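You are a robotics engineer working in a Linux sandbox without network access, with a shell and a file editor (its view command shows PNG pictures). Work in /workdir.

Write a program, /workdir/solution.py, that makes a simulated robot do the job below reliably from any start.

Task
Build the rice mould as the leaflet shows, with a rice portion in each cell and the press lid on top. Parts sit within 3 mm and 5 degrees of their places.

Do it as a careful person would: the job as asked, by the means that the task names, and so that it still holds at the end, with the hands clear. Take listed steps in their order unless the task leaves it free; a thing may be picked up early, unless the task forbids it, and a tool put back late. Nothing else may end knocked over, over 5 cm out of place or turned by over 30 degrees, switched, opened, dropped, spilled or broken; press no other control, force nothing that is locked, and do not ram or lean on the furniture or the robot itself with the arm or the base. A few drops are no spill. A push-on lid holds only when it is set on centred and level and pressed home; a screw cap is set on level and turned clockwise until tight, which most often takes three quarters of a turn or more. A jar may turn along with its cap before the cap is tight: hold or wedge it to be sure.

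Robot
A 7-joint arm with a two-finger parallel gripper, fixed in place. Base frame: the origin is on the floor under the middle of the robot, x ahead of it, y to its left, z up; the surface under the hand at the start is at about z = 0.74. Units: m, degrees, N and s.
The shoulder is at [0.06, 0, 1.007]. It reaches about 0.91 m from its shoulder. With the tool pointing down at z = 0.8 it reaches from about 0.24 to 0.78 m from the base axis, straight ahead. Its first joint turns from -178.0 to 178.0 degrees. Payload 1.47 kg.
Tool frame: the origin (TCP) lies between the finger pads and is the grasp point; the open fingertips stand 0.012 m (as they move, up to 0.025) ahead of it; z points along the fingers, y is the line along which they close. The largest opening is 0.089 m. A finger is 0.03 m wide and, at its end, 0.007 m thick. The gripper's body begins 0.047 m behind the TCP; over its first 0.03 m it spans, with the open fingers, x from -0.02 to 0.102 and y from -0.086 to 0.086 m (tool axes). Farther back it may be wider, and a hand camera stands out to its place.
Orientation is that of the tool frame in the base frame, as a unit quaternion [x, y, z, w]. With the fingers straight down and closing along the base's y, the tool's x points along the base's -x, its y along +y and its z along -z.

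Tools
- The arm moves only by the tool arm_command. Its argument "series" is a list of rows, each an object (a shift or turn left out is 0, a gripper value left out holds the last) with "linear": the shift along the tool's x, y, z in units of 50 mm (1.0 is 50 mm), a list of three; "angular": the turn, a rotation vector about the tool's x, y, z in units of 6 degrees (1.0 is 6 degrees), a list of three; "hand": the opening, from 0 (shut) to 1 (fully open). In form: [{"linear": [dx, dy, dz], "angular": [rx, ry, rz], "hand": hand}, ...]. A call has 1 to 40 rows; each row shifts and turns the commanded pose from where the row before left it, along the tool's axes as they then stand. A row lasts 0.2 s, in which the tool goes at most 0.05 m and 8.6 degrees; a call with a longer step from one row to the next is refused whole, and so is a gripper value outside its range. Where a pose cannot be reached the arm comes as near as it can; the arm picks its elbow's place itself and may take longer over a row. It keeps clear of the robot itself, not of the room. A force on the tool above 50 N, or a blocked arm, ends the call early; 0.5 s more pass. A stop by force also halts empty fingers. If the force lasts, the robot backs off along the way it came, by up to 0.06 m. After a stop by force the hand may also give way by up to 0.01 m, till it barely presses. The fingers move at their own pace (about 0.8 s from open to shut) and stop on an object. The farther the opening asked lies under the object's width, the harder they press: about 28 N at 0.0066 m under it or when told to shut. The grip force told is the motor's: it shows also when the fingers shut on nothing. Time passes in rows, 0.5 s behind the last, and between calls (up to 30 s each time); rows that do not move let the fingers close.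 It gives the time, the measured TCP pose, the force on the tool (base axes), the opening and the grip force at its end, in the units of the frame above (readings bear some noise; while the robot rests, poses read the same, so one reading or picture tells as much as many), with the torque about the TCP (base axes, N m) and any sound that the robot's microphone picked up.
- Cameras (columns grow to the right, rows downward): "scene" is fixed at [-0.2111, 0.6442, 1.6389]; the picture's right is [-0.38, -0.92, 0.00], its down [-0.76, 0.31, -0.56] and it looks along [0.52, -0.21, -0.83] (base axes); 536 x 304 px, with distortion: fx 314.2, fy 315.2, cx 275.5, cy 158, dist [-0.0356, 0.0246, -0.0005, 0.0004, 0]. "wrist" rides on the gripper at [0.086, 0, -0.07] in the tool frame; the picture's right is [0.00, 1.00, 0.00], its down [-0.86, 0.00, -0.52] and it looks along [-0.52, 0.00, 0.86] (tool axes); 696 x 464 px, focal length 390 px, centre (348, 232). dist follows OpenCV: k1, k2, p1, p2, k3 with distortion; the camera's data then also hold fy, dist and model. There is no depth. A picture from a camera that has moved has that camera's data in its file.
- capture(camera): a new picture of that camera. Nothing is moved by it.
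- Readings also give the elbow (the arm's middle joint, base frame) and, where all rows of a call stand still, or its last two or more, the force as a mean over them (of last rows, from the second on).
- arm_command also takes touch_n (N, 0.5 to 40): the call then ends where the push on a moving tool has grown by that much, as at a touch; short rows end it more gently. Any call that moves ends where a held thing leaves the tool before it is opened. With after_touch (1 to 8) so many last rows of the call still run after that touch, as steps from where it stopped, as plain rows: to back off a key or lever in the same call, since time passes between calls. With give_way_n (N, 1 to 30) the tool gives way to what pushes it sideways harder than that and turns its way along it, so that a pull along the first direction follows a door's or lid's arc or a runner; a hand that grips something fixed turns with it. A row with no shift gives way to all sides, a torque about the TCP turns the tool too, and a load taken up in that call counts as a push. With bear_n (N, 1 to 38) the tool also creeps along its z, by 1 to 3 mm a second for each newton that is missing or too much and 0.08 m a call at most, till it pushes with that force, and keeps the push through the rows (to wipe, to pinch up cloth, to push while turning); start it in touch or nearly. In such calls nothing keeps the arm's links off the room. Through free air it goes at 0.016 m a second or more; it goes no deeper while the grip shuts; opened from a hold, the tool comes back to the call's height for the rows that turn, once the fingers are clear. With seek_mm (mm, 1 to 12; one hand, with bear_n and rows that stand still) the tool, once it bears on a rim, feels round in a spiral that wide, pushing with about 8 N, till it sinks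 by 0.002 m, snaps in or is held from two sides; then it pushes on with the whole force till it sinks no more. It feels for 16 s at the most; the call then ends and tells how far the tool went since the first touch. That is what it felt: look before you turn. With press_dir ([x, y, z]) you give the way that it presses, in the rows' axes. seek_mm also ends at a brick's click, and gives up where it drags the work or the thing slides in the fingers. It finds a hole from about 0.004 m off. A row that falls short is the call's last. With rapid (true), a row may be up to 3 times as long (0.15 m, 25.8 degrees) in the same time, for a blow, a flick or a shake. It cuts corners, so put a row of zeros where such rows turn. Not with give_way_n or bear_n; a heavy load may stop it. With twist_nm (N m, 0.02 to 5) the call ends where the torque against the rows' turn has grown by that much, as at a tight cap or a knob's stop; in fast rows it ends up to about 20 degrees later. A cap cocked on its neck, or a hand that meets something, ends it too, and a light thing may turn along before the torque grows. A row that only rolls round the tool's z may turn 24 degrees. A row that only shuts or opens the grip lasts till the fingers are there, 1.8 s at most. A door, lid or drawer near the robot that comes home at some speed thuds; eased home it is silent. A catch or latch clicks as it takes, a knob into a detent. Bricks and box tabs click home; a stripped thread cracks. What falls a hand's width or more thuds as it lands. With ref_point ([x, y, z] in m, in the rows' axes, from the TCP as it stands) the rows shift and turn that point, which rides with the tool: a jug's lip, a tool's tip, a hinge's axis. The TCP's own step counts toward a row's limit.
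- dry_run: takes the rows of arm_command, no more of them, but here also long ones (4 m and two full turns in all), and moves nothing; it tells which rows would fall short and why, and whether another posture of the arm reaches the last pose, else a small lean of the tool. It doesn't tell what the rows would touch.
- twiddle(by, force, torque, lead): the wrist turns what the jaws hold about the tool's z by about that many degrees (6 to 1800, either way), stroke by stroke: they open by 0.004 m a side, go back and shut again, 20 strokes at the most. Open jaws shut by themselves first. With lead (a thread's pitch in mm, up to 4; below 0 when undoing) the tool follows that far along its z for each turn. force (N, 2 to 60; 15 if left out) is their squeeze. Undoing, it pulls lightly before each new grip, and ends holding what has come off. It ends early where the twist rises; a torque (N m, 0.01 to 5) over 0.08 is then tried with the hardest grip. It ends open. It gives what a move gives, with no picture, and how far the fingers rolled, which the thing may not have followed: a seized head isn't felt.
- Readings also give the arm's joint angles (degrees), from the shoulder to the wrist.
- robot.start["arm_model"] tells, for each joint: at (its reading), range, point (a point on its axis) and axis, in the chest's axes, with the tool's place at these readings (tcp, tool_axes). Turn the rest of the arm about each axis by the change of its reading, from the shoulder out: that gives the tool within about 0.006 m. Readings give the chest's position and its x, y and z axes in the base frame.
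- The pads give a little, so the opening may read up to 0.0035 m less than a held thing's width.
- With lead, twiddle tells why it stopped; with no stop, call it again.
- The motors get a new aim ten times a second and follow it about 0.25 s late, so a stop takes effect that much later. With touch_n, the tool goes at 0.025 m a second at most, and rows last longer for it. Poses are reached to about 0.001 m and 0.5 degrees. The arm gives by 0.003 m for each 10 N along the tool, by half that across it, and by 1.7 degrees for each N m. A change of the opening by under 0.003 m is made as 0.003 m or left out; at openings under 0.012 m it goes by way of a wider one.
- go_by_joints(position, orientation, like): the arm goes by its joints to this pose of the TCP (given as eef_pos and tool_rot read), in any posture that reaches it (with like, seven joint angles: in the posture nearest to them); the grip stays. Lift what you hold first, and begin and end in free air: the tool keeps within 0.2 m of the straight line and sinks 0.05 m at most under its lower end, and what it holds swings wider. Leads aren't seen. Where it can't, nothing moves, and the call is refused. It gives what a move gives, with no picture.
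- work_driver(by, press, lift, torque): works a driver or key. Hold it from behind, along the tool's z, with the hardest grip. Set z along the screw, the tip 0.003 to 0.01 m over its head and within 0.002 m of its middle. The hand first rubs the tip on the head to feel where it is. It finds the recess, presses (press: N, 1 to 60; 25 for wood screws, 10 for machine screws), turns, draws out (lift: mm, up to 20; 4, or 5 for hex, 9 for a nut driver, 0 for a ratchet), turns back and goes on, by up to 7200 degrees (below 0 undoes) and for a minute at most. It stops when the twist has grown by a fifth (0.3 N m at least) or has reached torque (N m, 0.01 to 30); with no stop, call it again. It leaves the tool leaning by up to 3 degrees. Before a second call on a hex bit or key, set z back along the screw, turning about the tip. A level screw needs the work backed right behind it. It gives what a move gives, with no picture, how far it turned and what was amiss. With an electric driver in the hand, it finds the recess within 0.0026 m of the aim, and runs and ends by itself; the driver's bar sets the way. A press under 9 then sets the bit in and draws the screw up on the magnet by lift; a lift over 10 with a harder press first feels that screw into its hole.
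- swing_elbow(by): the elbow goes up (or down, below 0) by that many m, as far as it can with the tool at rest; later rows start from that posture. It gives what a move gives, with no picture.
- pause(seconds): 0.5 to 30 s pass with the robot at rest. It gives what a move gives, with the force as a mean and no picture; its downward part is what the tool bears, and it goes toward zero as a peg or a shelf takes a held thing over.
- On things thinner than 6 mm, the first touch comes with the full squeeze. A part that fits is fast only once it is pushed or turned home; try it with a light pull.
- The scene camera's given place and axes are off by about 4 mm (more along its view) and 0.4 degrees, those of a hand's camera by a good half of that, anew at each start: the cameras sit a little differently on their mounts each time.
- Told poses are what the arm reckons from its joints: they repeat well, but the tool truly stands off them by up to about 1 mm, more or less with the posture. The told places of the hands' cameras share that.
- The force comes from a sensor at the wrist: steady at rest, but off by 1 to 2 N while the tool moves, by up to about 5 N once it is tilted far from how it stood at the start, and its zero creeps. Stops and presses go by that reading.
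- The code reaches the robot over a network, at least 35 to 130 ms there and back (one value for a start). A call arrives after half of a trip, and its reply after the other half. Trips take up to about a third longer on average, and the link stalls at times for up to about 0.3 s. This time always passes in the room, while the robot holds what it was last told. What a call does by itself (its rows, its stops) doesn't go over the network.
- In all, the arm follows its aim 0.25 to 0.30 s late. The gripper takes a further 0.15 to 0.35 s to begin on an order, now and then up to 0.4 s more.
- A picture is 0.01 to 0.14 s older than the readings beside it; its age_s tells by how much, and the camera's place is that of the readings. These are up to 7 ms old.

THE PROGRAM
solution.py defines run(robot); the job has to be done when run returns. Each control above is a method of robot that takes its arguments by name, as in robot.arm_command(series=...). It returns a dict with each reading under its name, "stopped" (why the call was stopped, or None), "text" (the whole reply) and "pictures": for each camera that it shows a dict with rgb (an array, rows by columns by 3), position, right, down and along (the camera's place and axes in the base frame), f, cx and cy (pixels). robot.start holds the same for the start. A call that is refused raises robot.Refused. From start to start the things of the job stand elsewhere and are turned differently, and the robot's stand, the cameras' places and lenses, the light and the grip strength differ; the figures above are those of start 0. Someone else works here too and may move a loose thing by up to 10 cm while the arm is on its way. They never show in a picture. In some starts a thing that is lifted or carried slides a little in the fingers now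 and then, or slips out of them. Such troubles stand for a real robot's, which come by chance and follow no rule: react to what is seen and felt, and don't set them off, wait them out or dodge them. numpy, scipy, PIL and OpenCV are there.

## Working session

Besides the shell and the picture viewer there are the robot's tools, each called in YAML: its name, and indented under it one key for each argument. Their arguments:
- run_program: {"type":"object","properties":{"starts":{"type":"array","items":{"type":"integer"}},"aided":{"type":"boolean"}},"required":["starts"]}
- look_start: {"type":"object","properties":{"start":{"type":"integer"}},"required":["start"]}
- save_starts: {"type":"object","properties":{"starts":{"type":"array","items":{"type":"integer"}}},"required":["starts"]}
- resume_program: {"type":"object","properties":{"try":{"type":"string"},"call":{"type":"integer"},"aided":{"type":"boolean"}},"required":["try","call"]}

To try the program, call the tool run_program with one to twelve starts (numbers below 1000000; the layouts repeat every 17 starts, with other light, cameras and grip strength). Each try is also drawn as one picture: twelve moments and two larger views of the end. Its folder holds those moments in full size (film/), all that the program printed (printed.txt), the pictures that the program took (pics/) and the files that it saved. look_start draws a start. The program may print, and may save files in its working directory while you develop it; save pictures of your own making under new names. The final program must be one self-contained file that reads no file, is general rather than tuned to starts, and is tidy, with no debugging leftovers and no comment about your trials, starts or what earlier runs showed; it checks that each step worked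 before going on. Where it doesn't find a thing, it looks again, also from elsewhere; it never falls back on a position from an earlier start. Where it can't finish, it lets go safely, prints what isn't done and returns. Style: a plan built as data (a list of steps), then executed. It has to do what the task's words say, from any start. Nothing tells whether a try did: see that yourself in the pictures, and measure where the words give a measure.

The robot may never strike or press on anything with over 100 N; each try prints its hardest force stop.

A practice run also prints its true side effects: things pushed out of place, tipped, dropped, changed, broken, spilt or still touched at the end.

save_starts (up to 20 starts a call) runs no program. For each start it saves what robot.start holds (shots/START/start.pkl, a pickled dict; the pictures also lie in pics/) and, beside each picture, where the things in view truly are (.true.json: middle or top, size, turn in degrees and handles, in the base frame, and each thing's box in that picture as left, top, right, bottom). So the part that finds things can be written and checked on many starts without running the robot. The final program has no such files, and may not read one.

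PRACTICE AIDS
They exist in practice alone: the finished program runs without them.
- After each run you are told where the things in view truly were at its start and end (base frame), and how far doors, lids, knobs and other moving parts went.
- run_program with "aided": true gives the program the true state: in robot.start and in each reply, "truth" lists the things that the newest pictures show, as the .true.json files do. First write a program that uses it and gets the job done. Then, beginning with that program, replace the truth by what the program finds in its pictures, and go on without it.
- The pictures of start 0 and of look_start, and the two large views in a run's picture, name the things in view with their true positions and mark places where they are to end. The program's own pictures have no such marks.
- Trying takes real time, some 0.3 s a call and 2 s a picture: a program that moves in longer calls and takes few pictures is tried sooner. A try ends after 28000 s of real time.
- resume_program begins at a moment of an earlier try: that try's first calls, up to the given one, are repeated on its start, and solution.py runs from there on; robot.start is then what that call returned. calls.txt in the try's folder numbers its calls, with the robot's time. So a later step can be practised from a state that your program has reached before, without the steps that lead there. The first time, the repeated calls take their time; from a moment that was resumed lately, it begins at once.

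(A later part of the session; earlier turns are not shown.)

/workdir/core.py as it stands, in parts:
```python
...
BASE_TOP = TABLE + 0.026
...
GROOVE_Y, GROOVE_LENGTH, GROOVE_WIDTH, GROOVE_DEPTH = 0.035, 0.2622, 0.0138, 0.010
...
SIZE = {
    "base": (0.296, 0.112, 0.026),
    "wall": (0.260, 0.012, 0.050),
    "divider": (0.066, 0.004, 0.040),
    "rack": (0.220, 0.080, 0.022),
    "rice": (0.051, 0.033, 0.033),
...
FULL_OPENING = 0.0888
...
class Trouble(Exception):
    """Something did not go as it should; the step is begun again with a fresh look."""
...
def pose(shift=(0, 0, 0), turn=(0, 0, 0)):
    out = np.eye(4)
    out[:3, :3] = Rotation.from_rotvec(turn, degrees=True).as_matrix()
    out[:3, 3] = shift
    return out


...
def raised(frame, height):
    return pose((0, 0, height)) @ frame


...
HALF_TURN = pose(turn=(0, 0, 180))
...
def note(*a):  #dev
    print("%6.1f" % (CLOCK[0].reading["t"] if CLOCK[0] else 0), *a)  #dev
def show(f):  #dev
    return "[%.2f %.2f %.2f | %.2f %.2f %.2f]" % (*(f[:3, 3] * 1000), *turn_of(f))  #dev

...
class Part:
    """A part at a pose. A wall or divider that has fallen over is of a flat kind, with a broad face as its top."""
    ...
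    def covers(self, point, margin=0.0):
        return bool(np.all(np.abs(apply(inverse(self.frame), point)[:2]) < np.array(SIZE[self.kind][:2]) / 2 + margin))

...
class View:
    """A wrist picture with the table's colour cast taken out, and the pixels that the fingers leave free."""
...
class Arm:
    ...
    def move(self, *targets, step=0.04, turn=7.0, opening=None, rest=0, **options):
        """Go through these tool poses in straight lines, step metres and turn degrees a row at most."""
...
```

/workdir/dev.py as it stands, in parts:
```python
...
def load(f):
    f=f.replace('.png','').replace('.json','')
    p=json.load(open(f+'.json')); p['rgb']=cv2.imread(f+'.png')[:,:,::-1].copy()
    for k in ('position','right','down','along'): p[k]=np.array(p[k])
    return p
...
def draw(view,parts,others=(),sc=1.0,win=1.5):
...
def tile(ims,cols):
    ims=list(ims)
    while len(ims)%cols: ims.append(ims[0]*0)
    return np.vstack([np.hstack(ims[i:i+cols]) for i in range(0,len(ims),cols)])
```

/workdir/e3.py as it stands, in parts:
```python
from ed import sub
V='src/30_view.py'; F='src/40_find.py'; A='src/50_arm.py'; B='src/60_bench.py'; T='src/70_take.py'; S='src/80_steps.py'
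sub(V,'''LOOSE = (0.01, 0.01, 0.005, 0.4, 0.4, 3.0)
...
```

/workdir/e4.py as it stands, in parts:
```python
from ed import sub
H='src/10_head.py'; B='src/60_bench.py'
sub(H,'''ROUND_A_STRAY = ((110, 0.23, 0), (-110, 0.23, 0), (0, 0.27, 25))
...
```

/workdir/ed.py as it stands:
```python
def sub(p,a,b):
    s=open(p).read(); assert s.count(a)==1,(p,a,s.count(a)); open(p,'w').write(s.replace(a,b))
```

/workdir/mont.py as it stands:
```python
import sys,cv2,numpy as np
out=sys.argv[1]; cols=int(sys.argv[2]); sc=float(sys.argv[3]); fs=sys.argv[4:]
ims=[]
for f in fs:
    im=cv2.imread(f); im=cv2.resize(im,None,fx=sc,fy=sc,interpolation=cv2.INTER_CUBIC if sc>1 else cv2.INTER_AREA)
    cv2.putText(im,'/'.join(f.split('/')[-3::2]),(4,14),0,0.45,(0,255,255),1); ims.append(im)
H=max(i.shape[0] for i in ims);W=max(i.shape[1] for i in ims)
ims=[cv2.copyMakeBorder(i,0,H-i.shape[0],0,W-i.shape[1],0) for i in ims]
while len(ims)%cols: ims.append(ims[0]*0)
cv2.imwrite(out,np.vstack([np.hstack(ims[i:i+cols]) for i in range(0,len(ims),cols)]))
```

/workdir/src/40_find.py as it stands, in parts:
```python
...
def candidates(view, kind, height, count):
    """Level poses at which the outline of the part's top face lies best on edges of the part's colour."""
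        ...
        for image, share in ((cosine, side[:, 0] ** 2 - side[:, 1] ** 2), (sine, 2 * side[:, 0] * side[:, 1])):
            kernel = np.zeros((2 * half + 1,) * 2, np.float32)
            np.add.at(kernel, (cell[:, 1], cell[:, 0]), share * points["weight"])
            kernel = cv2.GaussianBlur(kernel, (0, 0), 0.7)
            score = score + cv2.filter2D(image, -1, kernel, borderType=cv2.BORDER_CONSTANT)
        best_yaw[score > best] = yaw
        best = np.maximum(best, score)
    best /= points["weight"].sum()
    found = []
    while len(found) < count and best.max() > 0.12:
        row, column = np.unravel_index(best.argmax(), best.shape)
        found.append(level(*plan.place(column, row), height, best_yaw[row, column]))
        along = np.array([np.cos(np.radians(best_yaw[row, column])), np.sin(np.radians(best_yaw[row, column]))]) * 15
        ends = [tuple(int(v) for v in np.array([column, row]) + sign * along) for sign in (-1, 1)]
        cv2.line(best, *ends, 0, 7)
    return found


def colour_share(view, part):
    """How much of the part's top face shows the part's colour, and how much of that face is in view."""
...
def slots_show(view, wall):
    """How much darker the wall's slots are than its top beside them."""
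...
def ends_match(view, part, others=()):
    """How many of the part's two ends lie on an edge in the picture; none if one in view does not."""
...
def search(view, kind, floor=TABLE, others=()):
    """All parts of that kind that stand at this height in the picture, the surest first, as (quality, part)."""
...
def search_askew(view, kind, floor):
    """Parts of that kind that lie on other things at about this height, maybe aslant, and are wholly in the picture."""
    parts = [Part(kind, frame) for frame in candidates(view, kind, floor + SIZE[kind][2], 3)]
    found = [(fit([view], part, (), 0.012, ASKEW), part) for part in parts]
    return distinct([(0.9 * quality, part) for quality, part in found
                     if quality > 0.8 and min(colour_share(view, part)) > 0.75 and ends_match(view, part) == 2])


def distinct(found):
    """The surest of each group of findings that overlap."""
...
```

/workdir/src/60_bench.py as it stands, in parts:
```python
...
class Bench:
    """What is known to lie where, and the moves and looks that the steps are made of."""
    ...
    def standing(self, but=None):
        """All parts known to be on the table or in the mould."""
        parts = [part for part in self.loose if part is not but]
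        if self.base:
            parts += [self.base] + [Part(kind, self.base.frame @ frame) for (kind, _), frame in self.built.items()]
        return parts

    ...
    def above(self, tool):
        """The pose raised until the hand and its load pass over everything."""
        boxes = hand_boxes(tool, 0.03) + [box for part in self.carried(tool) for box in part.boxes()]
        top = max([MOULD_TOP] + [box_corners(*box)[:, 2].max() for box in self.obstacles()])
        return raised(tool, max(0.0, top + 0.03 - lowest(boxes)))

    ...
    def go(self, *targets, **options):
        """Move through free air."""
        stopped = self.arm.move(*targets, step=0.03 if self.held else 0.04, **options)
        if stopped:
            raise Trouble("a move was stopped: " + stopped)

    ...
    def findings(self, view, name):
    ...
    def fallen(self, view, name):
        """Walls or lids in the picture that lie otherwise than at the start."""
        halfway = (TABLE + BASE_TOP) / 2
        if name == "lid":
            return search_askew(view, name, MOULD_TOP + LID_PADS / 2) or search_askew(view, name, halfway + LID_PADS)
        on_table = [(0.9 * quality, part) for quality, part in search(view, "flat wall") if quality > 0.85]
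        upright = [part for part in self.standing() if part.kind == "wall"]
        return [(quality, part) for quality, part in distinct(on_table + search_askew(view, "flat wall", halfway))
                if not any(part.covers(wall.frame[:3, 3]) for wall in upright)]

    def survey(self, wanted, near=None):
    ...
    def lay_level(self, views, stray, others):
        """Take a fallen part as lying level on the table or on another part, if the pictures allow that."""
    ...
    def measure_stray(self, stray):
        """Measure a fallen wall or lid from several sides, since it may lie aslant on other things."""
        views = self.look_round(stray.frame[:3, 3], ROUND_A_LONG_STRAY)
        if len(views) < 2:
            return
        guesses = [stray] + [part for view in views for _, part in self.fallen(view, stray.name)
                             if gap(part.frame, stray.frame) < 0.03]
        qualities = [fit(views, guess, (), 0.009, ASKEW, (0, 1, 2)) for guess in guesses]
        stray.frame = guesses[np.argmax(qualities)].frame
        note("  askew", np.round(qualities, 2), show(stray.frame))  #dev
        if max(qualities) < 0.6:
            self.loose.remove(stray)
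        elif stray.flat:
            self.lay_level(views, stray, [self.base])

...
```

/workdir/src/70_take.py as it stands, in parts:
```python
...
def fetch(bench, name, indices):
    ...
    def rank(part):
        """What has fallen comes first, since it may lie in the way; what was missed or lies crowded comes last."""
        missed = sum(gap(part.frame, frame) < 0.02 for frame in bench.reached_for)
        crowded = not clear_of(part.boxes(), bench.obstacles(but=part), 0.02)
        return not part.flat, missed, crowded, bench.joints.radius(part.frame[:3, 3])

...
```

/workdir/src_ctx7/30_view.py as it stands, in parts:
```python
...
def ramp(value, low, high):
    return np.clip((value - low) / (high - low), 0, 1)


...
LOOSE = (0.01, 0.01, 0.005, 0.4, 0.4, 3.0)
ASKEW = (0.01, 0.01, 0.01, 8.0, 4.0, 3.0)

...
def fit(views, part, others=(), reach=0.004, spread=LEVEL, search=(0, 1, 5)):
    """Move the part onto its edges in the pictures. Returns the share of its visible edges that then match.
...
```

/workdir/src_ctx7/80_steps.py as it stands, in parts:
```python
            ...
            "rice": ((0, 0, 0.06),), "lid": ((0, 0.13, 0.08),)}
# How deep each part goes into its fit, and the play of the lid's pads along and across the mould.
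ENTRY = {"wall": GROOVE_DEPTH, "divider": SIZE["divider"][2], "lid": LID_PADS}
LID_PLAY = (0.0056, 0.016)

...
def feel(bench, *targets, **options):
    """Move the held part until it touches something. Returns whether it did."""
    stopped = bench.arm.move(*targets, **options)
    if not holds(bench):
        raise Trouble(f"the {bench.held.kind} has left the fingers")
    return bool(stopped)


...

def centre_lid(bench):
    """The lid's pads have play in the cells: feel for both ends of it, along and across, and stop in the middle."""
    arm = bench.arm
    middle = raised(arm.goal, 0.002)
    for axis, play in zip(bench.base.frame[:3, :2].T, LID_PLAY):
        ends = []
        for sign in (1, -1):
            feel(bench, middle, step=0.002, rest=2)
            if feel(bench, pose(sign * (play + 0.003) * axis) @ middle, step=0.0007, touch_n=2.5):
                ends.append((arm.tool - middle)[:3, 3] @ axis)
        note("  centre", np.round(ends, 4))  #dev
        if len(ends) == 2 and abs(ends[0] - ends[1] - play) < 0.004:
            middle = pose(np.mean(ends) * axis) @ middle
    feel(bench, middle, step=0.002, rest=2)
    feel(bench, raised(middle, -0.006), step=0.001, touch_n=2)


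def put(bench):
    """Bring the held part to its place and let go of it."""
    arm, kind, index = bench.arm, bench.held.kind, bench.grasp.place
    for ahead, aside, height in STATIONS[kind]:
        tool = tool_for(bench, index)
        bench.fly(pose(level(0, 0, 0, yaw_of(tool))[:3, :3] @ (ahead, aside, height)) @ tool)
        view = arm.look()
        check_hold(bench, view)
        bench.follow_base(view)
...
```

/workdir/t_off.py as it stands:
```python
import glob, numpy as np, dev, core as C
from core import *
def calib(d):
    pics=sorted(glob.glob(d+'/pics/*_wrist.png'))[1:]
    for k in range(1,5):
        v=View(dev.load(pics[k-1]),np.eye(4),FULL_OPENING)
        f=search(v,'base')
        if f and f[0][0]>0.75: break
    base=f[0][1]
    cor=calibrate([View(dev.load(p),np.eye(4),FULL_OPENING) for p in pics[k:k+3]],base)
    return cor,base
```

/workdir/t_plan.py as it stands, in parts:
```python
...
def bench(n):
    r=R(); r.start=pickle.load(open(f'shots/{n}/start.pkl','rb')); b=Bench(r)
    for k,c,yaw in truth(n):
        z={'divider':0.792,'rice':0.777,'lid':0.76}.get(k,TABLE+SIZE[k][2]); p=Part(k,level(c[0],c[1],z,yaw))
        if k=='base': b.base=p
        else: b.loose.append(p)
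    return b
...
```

View /workdir/m_a.png

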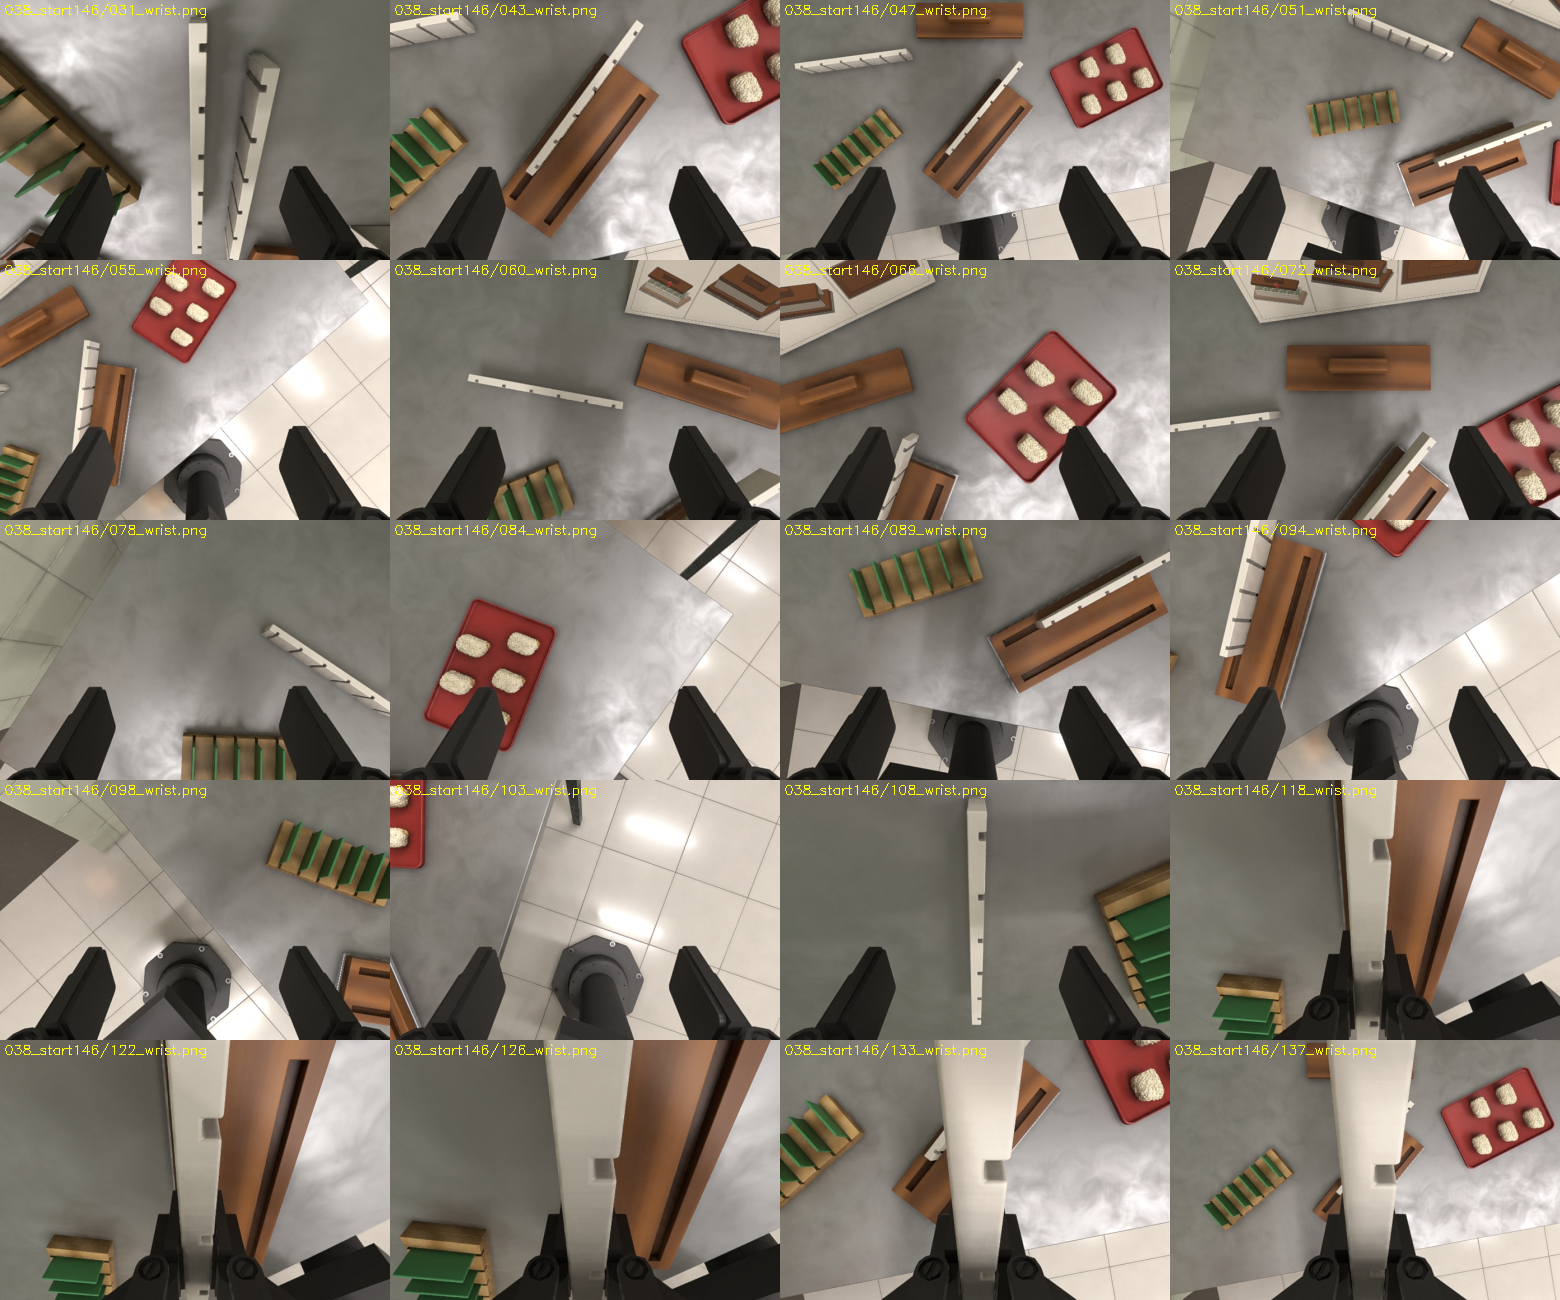

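```bash
cd /workdir && python - <<'E'
from ed import sub
F='src/40_find.py'
sub(F,'''    parts = [Part(kind, frame) for frame in candidates(view, kind, floor + SIZE[kind][2], 3)]
    found = [(fit([view], part, (), 0.012, ASKEW), part) for part in parts]
    return distinct([(0.9 * quality, part) for quality, part in found
                     if quality > 0.8 and min(colour_share(view, part)) > 0.75 and ends_match(view, part) == 2])
''','''    found = []
    for frame in candidates(view, kind, floor + SIZE[kind][2], 6 if kind == "wall" else 3):
        for start in (frame, frame @ HALF_TURN) if kind == "wall" else (frame,):
            part = Part(kind, start)
            quality = fit([view], part, (), 0.012, ASKEW[kind])
            if kind == "wall":
                quality *= ramp(slots_show(view, part), 0.03, 0.12)
            if quality > 0.8 and min(colour_share(view, part)) > 0.75 and ends_match(view, part) == 2:
                found.append((0.9 * quality, part))
    return distinct(found)
''')
sub('src/30_view.py','''ASKEW = (0.01, 0.01, 0.01, 8.0, 4.0, 3.0)''','''ASKEW = {kind: (0.01, 0.01, 0.01, roll, 4.0, 3.0) for kind, roll in (("wall", 0.4), ("flat wall", 8.0), ("lid", 8.0))}''')
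B='src/60_bench.py'
sub(B,'''        on_table = [(0.9 * quality, part) for quality, part in search(view, "flat wall") if quality > 0.85]
        upright = [part for part in self.standing() if part.kind == "wall"]
        return [(quality, part) for quality, part in distinct(on_table + search_askew(view, "flat wall", halfway))
                if not any(part.covers(wall.frame[:3, 3]) for wall in upright)]
''','''        found = [(0.9 * quality, part) for quality, part in search(view, "flat wall") if quality > 0.85]
        found += search_askew(view, "flat wall", halfway) + search_askew(view, "wall", BASE_TOP - GROOVE_DEPTH / 2)
        walls = [Part(kind, self.base.frame @ frame) for (kind, _), frame in self.built.items() if kind == "wall"]
        return [(quality, part) for quality, part in distinct(found)
                if not any(part.covers(wall.frame[:3, 3], 0.004) for wall in walls)]
''')
sub(B,'''fit(views, guess, (), 0.009, ASKEW, (0, 1, 2))''','''fit(views, guess, (), 0.009, ASKEW[guess.kind], (0, 1, 2))''')
E
sed -n '/def fly/,/def go/p;/def findings/,/def survey/p;/def look_again/,/def track/p' src/60_bench.py
```

```text
    def fly(self, target, opening=None):
        """Go to the pose over the top of everything."""
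        here = self.arm.goal
        if gap(here, target) < 0.11 and np.linalg.norm(turn_of(inverse(here) @ target)) < 25:
            return self.go(self.above(here), self.above(target), target, opening=opening)
        start, end = self.drawn_in(self.above(here)), self.drawn_in(self.above(target))
        self.go(self.above(here), start, opening=opening)
        # The hand and its load may dip on the way; both ends are then raised by as much.
        dip = max((self.above(tool) - tool)[2, 3] for tool in self.joints.way(self.arm.reading["joint angles"], end))
        if dip > 0.02:
            note("  dip", round(dip, 3))  #dev
            start, end = (tool if self.joints.posture(raised(tool, dip)) is None else raised(tool, dip)
                          for tool in (start, end))
            self.go(start)
        stopped = self.arm.swing(end)
        if stopped:
            raise Trouble("a move was stopped: " + stopped)
        self.go(self.above(target), target)

    def go(self, *targets, **options):
    def findings(self, view, name):
        if name == "base" and self.built:
            walls = search(view, "wall", MOULD_TOP - SIZE["wall"][2])
            found = [(quality, Part(name, wall.frame @ inverse(place_of("wall", index))))
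                     for quality, wall in walls for index in (0, 1) if ("wall", index) in self.built]
            return [(quality, base) for quality, base in found
                    if abs(wrap(yaw_of(base.frame) - yaw_of(self.base.frame))) < 90
                    and colour_share(view, base)[0] > 0.15]
        found = search_rice(view) if name == "rice" else search(view, name)
        boards = [part for part in self.standing() if part.kind in ("base", "rack") and part.kind != name]
        found = [(quality, part) for quality, part in found
                 if not any(board.covers(part.frame[:3, 3], -0.01) for board in boards)]
        if self.upset and name in ("wall", "lid") and len(found) < self.missing(name):
            found += [(quality, part) for quality, part in self.fallen(view, name)
                      if not any(part.covers(other.frame[:3, 3], 0.012) for _, other in found)]
        return found

    def fallen(self, view, name):
        """Walls or lids in the picture that lie otherwise than at the start."""
        halfway = (TABLE + BASE_TOP) / 2
        if name == "lid":
            return search_askew(view, name, MOULD_TOP + LID_PADS / 2) or search_askew(view, name, halfway + LID_PADS)
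        found = [(0.9 * quality, part) for quality, part in search(view, "flat wall") if quality > 0.85]
        found += search_askew(view, "flat wall", halfway) + search_askew(view, "wall", BASE_TOP - GROOVE_DEPTH / 2)
        walls = [Part(kind, self.base.frame @ frame) for (kind, _), frame in self.built.items() if kind == "wall"]
        return [(quality, part) for quality, part in distinct(found)
                if not any(part.covers(wall.frame[:3, 3], 0.004) for wall in walls)]

    def survey(self, wanted, near=None):
    def look_again(self, name, near):
        """Find anew the parts of that name that are not built in yet."""
        self.upset = True
        if name == "divider":
            return self.find_dividers(near)
        self.restock({name: min(self.missing(name), 3)}, near)
        for stray in [part for part in self.spare(name) if part.flat or lean_of(part.frame) > 0.01]:
            self.measure_stray(stray)

    def measure_stray(self, stray):
        """Measure a fallen wall or lid from several sides, since it may lie aslant on other things."""
        views = self.look_round(stray.frame[:3, 3], ROUND_A_LONG_STRAY)
        if len(views) < 2:
            return
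        guesses = [stray] + [part for view in views for _, part in self.fallen(view, stray.name)
                             if gap(part.frame, stray.frame) < 0.03]
        qualities = [fit(views, guess, (), 0.009, ASKEW[guess.kind], (0, 1, 2)) for guess in guesses]
        stray.frame = guesses[np.argmax(qualities)].frame
        note("  askew", np.round(qualities, 2), show(stray.frame))  #dev
        if max(qualities) < 0.6:
            self.loose.remove(stray)
        elif stray.flat:
            self.lay_level(views, stray, [self.base])

    def track(self, view, reach=0.004, needed=0.6):
```

```bash
cd /workdir && python - <<'E'
from ed import sub
B='src/60_bench.py'
sub(B,'''        stray.frame = guesses[np.argmax(qualities)].frame
        note("  askew", np.round(qualities, 2), show(stray.frame))  #dev
        if max(qualities) < 0.6:
            self.loose.remove(stray)
        elif stray.flat:
            self.lay_level(views, stray, [self.base])
''','''        best = guesses[np.argmax(qualities)]
        note("  askew", np.round(qualities, 2), best.kind, show(best.frame))  #dev
        self.loose.remove(stray)
        if max(qualities) > 0.6:
            self.loose.append(best)
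            if best.flat:
                self.lay_level(views, best, [self.base])
''')
sub(B,'''            return self.go(self.above(here), self.above(target), target, opening=opening)
''','''            self.go(self.above(here), self.above(target), opening=opening)
            return self.come_down(target)
''')
sub(B,'''        self.go(self.above(target), target)

''','''        self.go(self.above(target))
        self.come_down(target)

    def come_down(self, target):
        """Go down among the parts, stopping at anything that is not known to be there."""
        start = self.arm.goal
        if self.arm.move(target, step=0.005, touch_n=8):
            self.go(start)
            raise Trouble("something is in the way")

''')
T='src/70_take.py'
sub(T,'''        """What has fallen comes first, since it may lie in the way; what was missed or lies crowded comes last."""
''','''        """What may lie in the way comes first; what was missed or lies crowded comes last."""
        in_way = part.flat or bench.base.covers(part.frame[:3, 3])
''')
sub(T,'''return not part.flat, missed''','''return not in_way, missed''')
E
sh mk.sh; cat > t_146.py <<'E'
from t_off import *
import pickle,time,cv2
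d='runs/038_start146'
cor,base=calib(d); print(show(cor),show(base.frame))
class R: pass
r=R(); r.start=pickle.load(open('shots/10/start.pkl','rb')); b=Bench(r); b.base=base; b.upset=True
ims=[]
for n in (43,47,51,55,60,72,89,94):
    v=View(dev.load(f'{d}/pics/{n:03d}_wrist.png'),cor,FULL_OPENING)
    t=time.time(); f=b.findings(v,'wall')
    print(n,'%.1fs'%(time.time()-t)); 
    for q,p in f: print('    %.2f'%q,p.kind,show(p.frame))
    ims.append(dev.draw(v,[p for q,p in f]))
cv2.imwrite('o.png',dev.tile(ims[:4],2))
E
OMP_NUM_THREADS=1 python t_146.py
```

```text
[-1.98 0.50 0.87 | -0.17 0.17 0.18] [526.12 -91.48 766.00 | 0.00 0.00 130.15]
43 4.4s
    0.74 wall [593.58 -117.68 813.13 | -1.24 -2.69 -49.75]
47 6.2s
    0.99 wall [765.22 160.28 790.00 | -0.00 -0.00 -93.12]
    0.90 wall [593.29 -118.47 813.60 | -1.16 -2.50 -49.84]
51 6.3s
    1.00 wall [766.14 160.16 790.00 | -0.00 -0.00 -93.11]
    0.90 wall [594.21 -118.02 815.21 | -1.35 -2.79 -49.87]
55 6.4s
60 4.3s
    1.00 wall [765.92 160.59 790.00 | -0.00 -0.00 -93.18]
72 4.4s
    0.71 wall [765.54 161.16 790.00 | -0.00 -0.00 -93.20]
89 4.5s
94 5.0s
```

```bash
cd /workdir && python - <<'E'
import glob,re,numpy as np
A=[]
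for f in sorted(glob.glob('runs/0[123]*/printed.txt')):
    t=open(f).read(); c=re.findall(r'centre \[(.*?)\]',t)
    if len(c)>=2:
        p=re.findall(r'placed T\((\S+) (\S+) (\S+) yaw',t[t.rindex('centre'):])
        a,b=[np.array(x.split(),float)*1000 for x in c[-2:]]
        print(f[5:17],a,b,'mid %.1f %.1f'%(a.mean() if len(a)==2 else 99,b.mean() if len(b)==2 else 99),p[-1:] )
E
P=runs/038_start136; ls $P/film | tail -3; python mont.py m_a.png 2 1.0 $(ls $P/pics/*_wrist.png | tail -2) $(ls runs/032_start119/pics/*_wrist.png | tail -2)
```

```text
09_325s.png
10_405s.png
11_482s.pngTraceback (most recent call last):
  File "<stdin>", line 7, in <module>
ValueError: could not convert string to float: '|'
```

View /workdir/m_a.png

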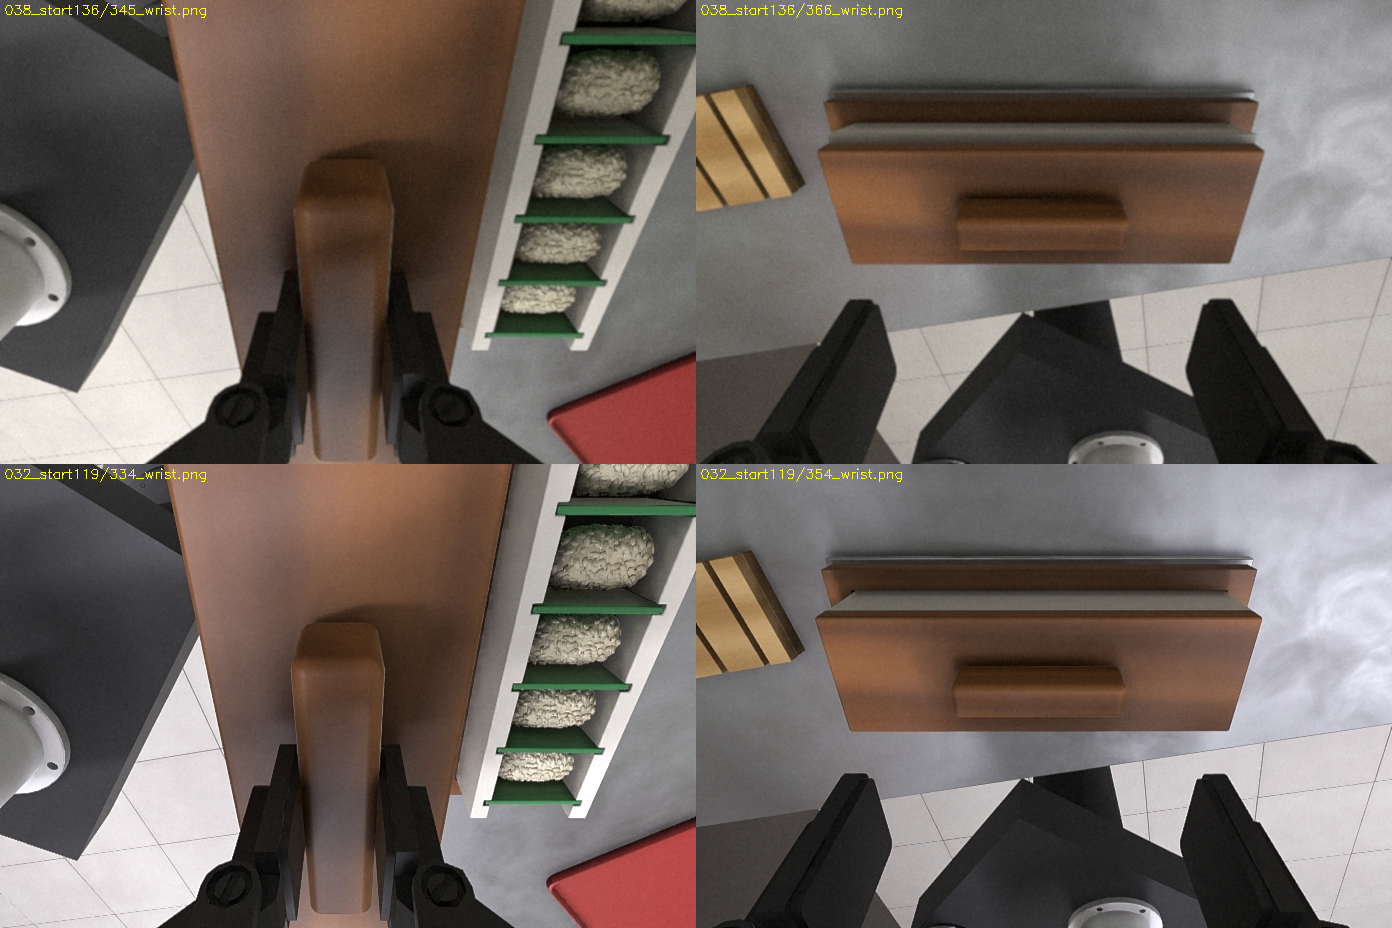

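```bash
cd /workdir && python - <<'E'
import glob,re,numpy as np
A=[]
for f in sorted(glob.glob('runs/0[123]*/printed.txt')):
    t=open(f).read(); c=[x for x in re.findall(r'centre \[(.*?)\]',t) if '|' not in x]
    if len(c)>=2:
        p=re.findall(r'placed T\((\S+) (\S+) (\S+) yaw',t[t.rindex('centre'):])
        a,b=[np.array(x.split(),float)*1000 for x in c[-2:]]
        h=re.findall(r'hold quality (\S+)',t)[-1:]
        print(f[5:17],a,b,'mid %.1f %.1f'%(a.mean() if len(a)==2 else 99,b.mean() if len(b)==2 else 99),p[-1:],h)
E
```

```text
015_start32/ [ 3.  -2.8] [ 8.5 -7.7] mid 0.1 0.4 [('1.1', '-0.5', '-0.0')] ['1.00']
015_start33/ [ 3.8 -1.5] [ 7.8 -7.6] mid 1.1 0.1 [('1.5', '-1.1', '-0.0')] ['0.98']
015_start34/ [ 5.  -0.8] [ 9.5 -6.2] mid 2.1 1.6 [('1.9', '0.7', '-0.0')] ['1.00']
015_start35/ [ 4.7 -0.7] [ 8.7 -7. ] mid 2.0 0.8 [('0.7', '-0.2', '0.0')] ['1.00']
016_start36/ [ 2.5 -3.6] [ 8.  -7.5] mid -0.6 0.2 [('0.0', '-1.4', '0.0')] ['1.00']
016_start37/ [ 3.  -2.9] [ 8.4 -7.1] mid 0.1 0.6 [('-0.3', '0.0', '0.0')] ['0.92']
016_start38/ [ 2.7 -2.8] [ 6.8 -8.8] mid -0.0 -1.0 [('-0.5', '-2.6', '-0.0')] ['1.00']
016_start39/ [ 3.2 -2.4] [ 8.1 -7.6] mid 0.4 0.2 [('0.0', '0.1', '0.0')] ['1.00']
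016_start41/ [ 2.6 -2.9] [ 8.6 -6.9] mid -0.1 0.9 [('0.8', '1.8', '0.0')] ['0.94']
016_start42/ [ 2.8 -2.9] [ 9.1 -7. ] mid -0.1 1.0 [('-1.0', '0.2', '0.0')] ['1.00']
016_start44/ [ 3.  -2.7] [ 6.3 -9.1] mid 0.1 -1.4 [('-1.6', '-1.9', '0.0')] ['0.95']
016_start45/ [ 3.2 -2.4] [ 8.8 -6.8] mid 0.4 1.0 [('-0.8', '1.1', '-0.0')] ['0.94']
016_start46/ [ 3.3 -2. ] [ 7.9 -7.5] mid 0.6 0.2 [('0.2', '-0.7', '-0.0')] ['1.00']
016_start47/ [ 4.6 -1.3] [ 9.  -6.5] mid 1.6 1.2 [('2.3', '0.5', '0.0')] ['1.00']
017_start43/ [ 2.6 -3.1] [ 9.  -6.9] mid -0.2 1.1 [('-0.5', '1.5', '0.0')] ['0.70']
017_start48/ [ 2.9 -2.2] [ 8.  -7.2] mid 0.3 0.4 [('0.0', '0.3', '-0.0')] ['1.00']
017_start60/ [ 1.7 -4.1] [ 7.6 -8.3] mid -1.2 -0.4 [('0.4', '-0.3', '0.0')] ['0.94']
025_start72/ [ 3.3 -2.4] [ 7.2 -8.5] mid 0.4 -0.6 [('-1.0', '-0.8', '0.0')] ['1.00']
028_start103 [ 4.4 -4.4] [ 8.8 -8.9] mid 0.0 -0.0 [('-0.5', '-2.2', '0.0')] ['0.83']
034_start127 [ 3.5 -2.2] [ 8.1 -7.6] mid 0.6 0.2 [('0.7', '-0.1', '0.0')] ['1.00']
036_start131 [ 3.3 -2.7] [ 8.6 -6.9] mid 0.3 0.9 [('0.5', '-0.2', '-0.0')] ['1.00']
037_start127 [ 4.3 -1.3] [ 8.2 -7.4] mid 1.5 0.4 [('1.6', '0.1', '-0.0')] ['1.00']
```

```bash
cd /workdir && python - <<'E'
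import glob,re,numpy as np
A=[]
for f in sorted(glob.glob('runs/0[123]*/printed.txt')):
    t=open(f).read(); c=[x for x in re.findall(r'centre \[(.*?)\]',t) if '|' not in x]
    if len(c)>=2 and '103' not in f:
        a,b=[np.array(x.split(),float)*1000 for x in c[-2:]]
        s=t[:t.rindex('centre')]; m=re.findall(r'track \[.*?\] \[(\S+) (\S+) \S+ \| \S+ \S+ (\S+)\]',s)[-1]
        h=re.findall(r'held \[(\S+) (\S+) (\S+) \| \S+ \S+ (\S+)\] T\((\S+) (\S+)',s)[-1]
        A.append([a.mean(),b.mean(),*map(float,m),*map(float,h)])
A=np.array(A); np.set_printoptions(precision=1,suppress=True,linewidth=150); print(A)
for w in (0,0.5,1):
    e=A[:,:2]+w*A[:,2:4]; print(w,np.sqrt((e**2).mean(0)).round(2),np.abs(e).max(0))
E
```

```text
[[ 0.1  0.4 -0.2  0.  -0.   0.  -0.5 -3.5 -0.1 -1.5 -0.5]
 [ 1.1  0.1 -0.  -0.4  0.2  0.  -0.1 -6.2 -0.1 -0.2  0.2]
 [ 2.1  1.6 -1.3 -1.5  0.2  0.   0.2 -0.6 -0.1  0.2 -0. ]
 [ 2.   0.8 -1.5 -1.7  0.  -0.   0.2  0.9 -0.2 -0.4 -0.5]
 [-0.6  0.2 -0.2  0.6 -0.1  0.  -0.3 -0.5  0.1 -0.4  0.3]
 [ 0.1  0.6  0.2 -0.6 -0.1  0.   0.2 -0.8 -0.   0.7 -0.7]
 [-0.  -1.   0.6 -0.2  0.1 -0.   0.3 -0.2 -0.1 -0.4 -0. ]
 [ 0.4  0.2  1.3 -0.1  0.2  0.   0.1  1.1  0.1  0.2 -0.3]
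 [-0.1  0.9  0.1 -0.9  0.1  0.  -0.   0.2  0.2  0.6  0.9]
 [-0.1  1.   0.7 -0.3 -0.  -0.   0.2 -0.1  0.1 -1.3 -0.4]
 [ 0.1 -1.4  0.4  0.4  0.   0.   0.5 -3.6  0.2  0.4  0.2]
 [ 0.4  1.   0.5 -0.7  0.1 -0.  -0.1 -0.1  0.2 -0.8  0.5]
 [ 0.6  0.2  0.1 -0.2  0.1  0.   0.  -0.2 -0.1 -0.5  0.3]
 [ 1.6  1.2 -0.5 -0.6  0.1 -0.  -0.  -0.2 -0.   0.1  0.2]
 [-0.2  1.1  0.1 -0.5 -0.1  0.   0.   0.  -0.  -0.4 -0.3]
 [ 0.3  0.4 -0.5  0.2 -0.1 -0.   0.1 -0.2 -0.  -0.5  0.6]
 [-1.2 -0.4  0.6  0.2  0.   0.   0.1  0.7  0.2 -2.  -0.8]
 [ 0.4 -0.6  5.  -1.9 -5.2  0.  -0.1 -0.1 -0.  -1.6 -0.4]
 [ 0.6  0.2  0.1 -0.4  0.1 -0.   0.3 -0.1  0.1 -0.3 -0.3]
 [ 0.3  0.9 -0.4 -0.8  0.1  0.  -0.1 -0.2 -0.2  0.3  0.4]
 [ 1.5  0.4 -1.  -1.1  0.  -0.   0.1 -0.2 -0.1  0.3 -0.2]]
0 [0.9 0.8] [2.1 1.6]
0.5 [1.  0.7] [3.  1.6]
1 [1.4 0.8] [5.5 2.6]
```

```bash
cd /workdir && python - <<'E'
from ed import sub
S='src/80_steps.py'
s=open(S).read()
a=s.index('def centre_lid'); b=s.index('def put(bench)')
print(s[a:b])
s=s[:a]+'''def centre_lid(bench):
    """The lid's pads have play between the dividers: feel for both ends of it and stop in the middle."""
    arm, along = bench.arm, bench.base.frame[:3, 0]
    middle, ends = raised(arm.goal, 0.002), []
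    for sign in (1, -1):
        feel(bench, middle, step=0.002, rest=2)
        if feel(bench, pose(sign * (LID_PLAY + 0.003) * along) @ middle, step=0.0007, touch_n=2.5):
            ends.append((arm.tool - middle)[:3, 3] @ along)
    note("  centre", np.round(ends, 4))  #dev
    if len(ends) == 2 and abs(ends[0] - ends[1] - LID_PLAY) < 0.004:
        middle = pose(np.mean(ends) * along) @ middle
    feel(bench, middle, step=0.002, rest=2)
    feel(bench, raised(middle, -0.006), step=0.001, touch_n=2)


'''+s[b:]
open(S,'w').write(s)
sub(S,'LID_PLAY = (0.0056, 0.016)','LID_PLAY = 0.0056')
sub(S,"and the play of the lid's pads along and across the mould.","and the play of the lid's pads along the mould.")
sub('src/60_bench.py','''        if self.arm.move(target, step=0.005, touch_n=8):
            self.go(start)
            raise Trouble("something is in the way")
''','''        stopped = self.arm.move(target, step=0.005, touch_n=8)
        if stopped:
            self.go(start)
            raise Trouble("a move was stopped: " + stopped)
''')
E
sh mk.sh; sed -n 28,42p runs/038_start146/calls.txt | tr '\n' ';'
```

```text
def centre_lid(bench):
    """The lid's pads have play in the cells: feel for both ends of it, along and across, and stop in the middle."""
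    arm = bench.arm
    middle = raised(arm.goal, 0.002)
    for axis, play in zip(bench.base.frame[:3, :2].T, LID_PLAY):
        ends = []
        for sign in (1, -1):
            feel(bench, middle, step=0.002, rest=2)
            if feel(bench, pose(sign * (play + 0.003) * axis) @ middle, step=0.0007, touch_n=2.5):
                ends.append((arm.tool - middle)[:3, 3] @ axis)
        note("  centre", np.round(ends, 4))  #dev
        if len(ends) == 2 and abs(ends[0] - ends[1] - play) < 0.004:
            middle = pose(np.mean(ends) * axis) @ middle
    feel(bench, middle, step=0.002, rest=2)
    feel(bench, raised(middle, -0.006), step=0.001, touch_n=2)



28 51.3 s arm_command;29 52.3 s arm_command;30 54.2 s arm_command;31 57.3 s go_by_joints;32 58.9 s arm_command;33 60.4 s go_by_joints;34 61.4 s pause;35 61.5 s capture;36 66.5 s arm_command;37 67.5 s pause;38 67.6 s capture;39 74.6 s go_by_joints;40 75.6 s pause;41 75.7 s capture;42 83.7 s go_by_joints;
```

save_starts:
  starts: [146]

```text
shots/146: start.pkl, pics/000_scene.true.json, pics/000_wrist.true.json
```

```bash
cd /workdir && OMP_NUM_THREADS=1 python mkres.py runs/038_start146 146 "[]" "wall 1" 'bench.look_again("wall", bench.base.frame[:3,3]); bench.loose += [d for rack in bench.spare("rack") for d in dividers_in(rack)]'
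```

```text
[526.12 -91.48 766.00 | 0.00 0.00 130.15]
```

resume_program:
  try: "038_start146"
  call: 35
  aided: true

```text
start 146: the program ran to its end; ended at 628 s after 378 calls; force stops 0; side effects: none; picture: runs/040_start146/film.png
truly, at the start (base frame, m): mould base middle [0.526, -0.09, 0.753], turned -50.0 degrees; slotted wall middle [0.766, 0.162, 0.765], turned -93.0 degrees; slotted wall middle [0.718, 0.193, 0.765], turned 88.0 degrees; divider middle [0.512, 0.285, 0.772], turned -61.0 degrees; divider middle [0.53, 0.253, 0.772], turned -61.0 degrees; divider middle [0.548, 0.222, 0.772], turned -61.0 degrees; divider middle [0.565, 0.19, 0.772], turned -61.0 degrees; divider middle [0.583, 0.159, 0.772], turned -61.0 degrees; divider middle [0.601, 0.128, 0.772], turned -61.0 degrees; rice portion middle [0.555, -0.38, 0.76], turned -74.0 degrees; rice portion middle [0.575, -0.448, 0.76], turned -74.0 degrees; rice portion middle [0.594, -0.515, 0.76], turned -74.0 degrees; rice portion middle [0.644, -0.391, 0.76], turned -74.0 degrees; rice portion middle [0.663, -0.458, 0.76], turned -74.0 degrees; press lid middle [0.815, -0.126, 0.764], turned -101.0 degrees; divider rack middle [0.556, 0.206, 0.751], turned -61.0 degrees
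truly, at the end (base frame, m): mould base middle [0.526, -0.09, 0.753], turned -50.0 degrees; slotted wall middle [0.499, -0.114, 0.781], turned 130.0 degrees; slotted wall middle [0.553, -0.068, 0.781], turned -50.0 degrees; press lid middle [0.525, -0.092, 0.824], turned 130.0 degrees; divider rack middle [0.553, 0.211, 0.751], turned -59.0 degrees; red tray middle [0.614, -0.436, 0.745], turned -74.0 degrees
```

```bash
cd /workdir && head -22 runs/040_start146/printed.txt | cut -c1-170; tail -22 runs/040_start146/printed.txt | cut -c1-170; grep TROUBLE runs/040_start146/printed.txt; grep -h placed runs/040_start146/printed.txt
```

```text
  62.5 == find
  84.1 survey {'wall': [0.99, 0.9], 'rack': [0.81], 'rice': [0.96, 0.91, 0.88, 0.85, 0.83], 'lid': [0.96]}
  93.9 survey {'wall': [1.0, 0.9]}
 114.1   askew [1. 1. 1. 1.] wall [593.80 -117.45 812.43 | -1.28 -2.74 -49.81]
 114.1 == wall 1
 114.1 grasp wall r 0.547 0 0 0 0.033 0.012
 125.9   confirm 0.99 2 [0.17 0.40 0.00 | -0.00 -0.00 0.08] T(-1.0 0.8 0.6 yaw -0 tilt 3)
 131.5   grip 0.012 28.4 [-0.4, 0.3, 0.7] [-0.14 -0.02 0.37 | -0.23 0.09 -0.31]
 135.8   inhand 0.012 28.0 T(-0.9 0.8 0.3 yaw 0 tilt 0)
 135.8   hold quality 1.00
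 135.8   held [0.60 0.35 1.04 | 0.01 0.23 0.28] T(-1.4 0.4 -0.7 yaw -0 tilt 0)
 135.8   track [0.9] [0.06 0.19 0.00 | 0.00 0.00 0.10]
 141.3   inhand 0.012 28.0 T(-1.4 -0.1 -1.0 yaw -0 tilt 0)
 141.3   hold quality 1.00
 141.3   held [0.02 0.00 0.31 | 0.00 0.13 0.03] T(-1.3 -0.1 -1.3 yaw -0 tilt 0)
 141.3   track [0.9] [-0.00 -0.37 0.00 | 0.00 0.00 0.12]
 144.7   seat 0 [0.76 0.30 -0.81 | 0.05 -0.26 0.12] [0.1, -0.1, -0.7] [0.01, 0.01, 0.01]
 149.0   check 1.00 [0.62 0.05 0.57 | 0.00 0.06 -0.15]
 149.0   placed T(-0.4 0.5 0.0 yaw -0 tilt 0)
 149.0 == wall 2
 149.0 grasp wall r 0.723 0 6 0 0.033 0.012
 154.1   confirm 1.00 2 [-0.81 1.00 0.00 | 0.00 0.00 0.15] T(-0.9 -0.5 0.0 yaw 0 tilt 0)
 554.7 == press lid
 554.7 grasp lid r 0.769 0 0 -15 0.024 0.022
 558.7   confirm 1.00 2 [6.23 4.59 0.00 | 0.00 0.00 -0.10] T(0.7 -0.5 0.0 yaw -0 tilt 0)
 564.4   grip 0.0237 27.8 [-1.6, 0.1, 5.2] [-0.29 1.53 -4.09 | 0.40 -0.04 0.07]
 573.0   inhand 0.022 28.4 T(-0.2 0.3 -2.8 yaw -0 tilt 0)
 573.0   hold quality 1.00
 573.0   held [0.00 0.45 -3.71 | 0.03 -0.08 0.22] T(-0.2 -0.2 0.9 yaw -0 tilt 0)
 573.0   track [1.   0.98 1.  ] [-0.48 0.69 0.00 | 0.00 0.00 0.18] [-0.13 0.30 -0.00 | 0.00 0.00 0.13] [-0.83 1.07 -0.00 | 0.00 0.00 0.23]
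 579.5   seat 0 [-0.71 0.02 -6.63 | 0.13 0.03 0.12] [0.2, -0.2, -2.3] [-0.01, -0.1, 0.03]
 586.5   seat 0.0015 [-1.09 -0.30 -6.43 | 0.13 0.03 0.12] [-0.2, -0.3, -2.6] [0.04, -0.05, 0.0]
 598.8   seat 0.003 [-0.05 -0.61 -6.23 | 0.08 -0.08 0.01] [-0.6, 0.0, -2.6] [0.01, -0.09, -0.01]
press lid: the lid does not go in
 598.8 TROUBLE the lid does not go in
 601.9   inhand 0.022 28.0 T(0.3 0.3 -6.2 yaw -0 tilt 0)
 601.9   hold quality 0.99
 601.9   held [-0.00 -0.17 -6.56 | -0.02 0.10 -0.04] T(0.3 0.5 0.4 yaw -0 tilt 0)
 601.9   track [1.   0.95 1.  ] [0.81 0.15 0.00 | 0.00 0.00 0.06] [0.71 -0.40 -0.00 | 0.00 0.00 0.07] [0.90 0.71 -0.00 | 0.00 0.00 0.05]
 609.1   seat 0 [-0.63 0.37 0.13 | -0.03 -0.13 0.11] [-1.2, -0.2, -2.2] [0.05, -0.19, 0.0]
 615.9   centre [ 0.0032 -0.0027]
 627.5   check 0.73 [-2.34 -1.17 0.47 | 0.04 -1.55 -0.51]
 627.5   placed T(-0.0 0.5 0.0 yaw -0 tilt 0)
END                                                                                                                                                                       
 204.1 TROUBLE a move was stopped: stopped in row 2: the held thing left the tool; th
 258.3 TROUBLE a move was stopped: stopped in row 1: the held thing left the tool; th
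 598.8 TROUBLE the lid does not go in
 149.0   placed T(-0.4 0.5 0.0 yaw -0 tilt 0)
 190.3   placed T(0.4 -1.4 0.0 yaw -0 tilt 0)
 246.7   placed T(-0.5 -0.1 0.0 yaw 0 tilt 0)
 304.2   placed T(0.2 -0.1 0.0 yaw 1 tilt 0)
 332.3   placed T(0.1 0.5 0.0 yaw 1 tilt 0)
 362.2   placed T(-0.8 0.4 0.0 yaw 1 tilt 0)
 391.4   placed T(-1.3 0.1 0.0 yaw 1 tilt 0)
 420.6   placed T(-0.5 0.1 0.0 yaw 1 tilt 0)
 447.4   placed T(-0.6 -0.4 -0.5 yaw 0 tilt 0)
 473.6   placed T(-0.0 -0.7 -0.5 yaw -0 tilt 0)
 501.3   placed T(-0.3 -0.1 -0.5 yaw 1 tilt 0)
 528.9   placed T(0.8 3.5 -0.5 yaw 0 tilt 0)
 554.7   placed T(2.1 2.3 -0.5 yaw 1 tilt 0)
 627.5   placed T(-0.0 0.5 0.0 yaw -0 tilt 0)
```

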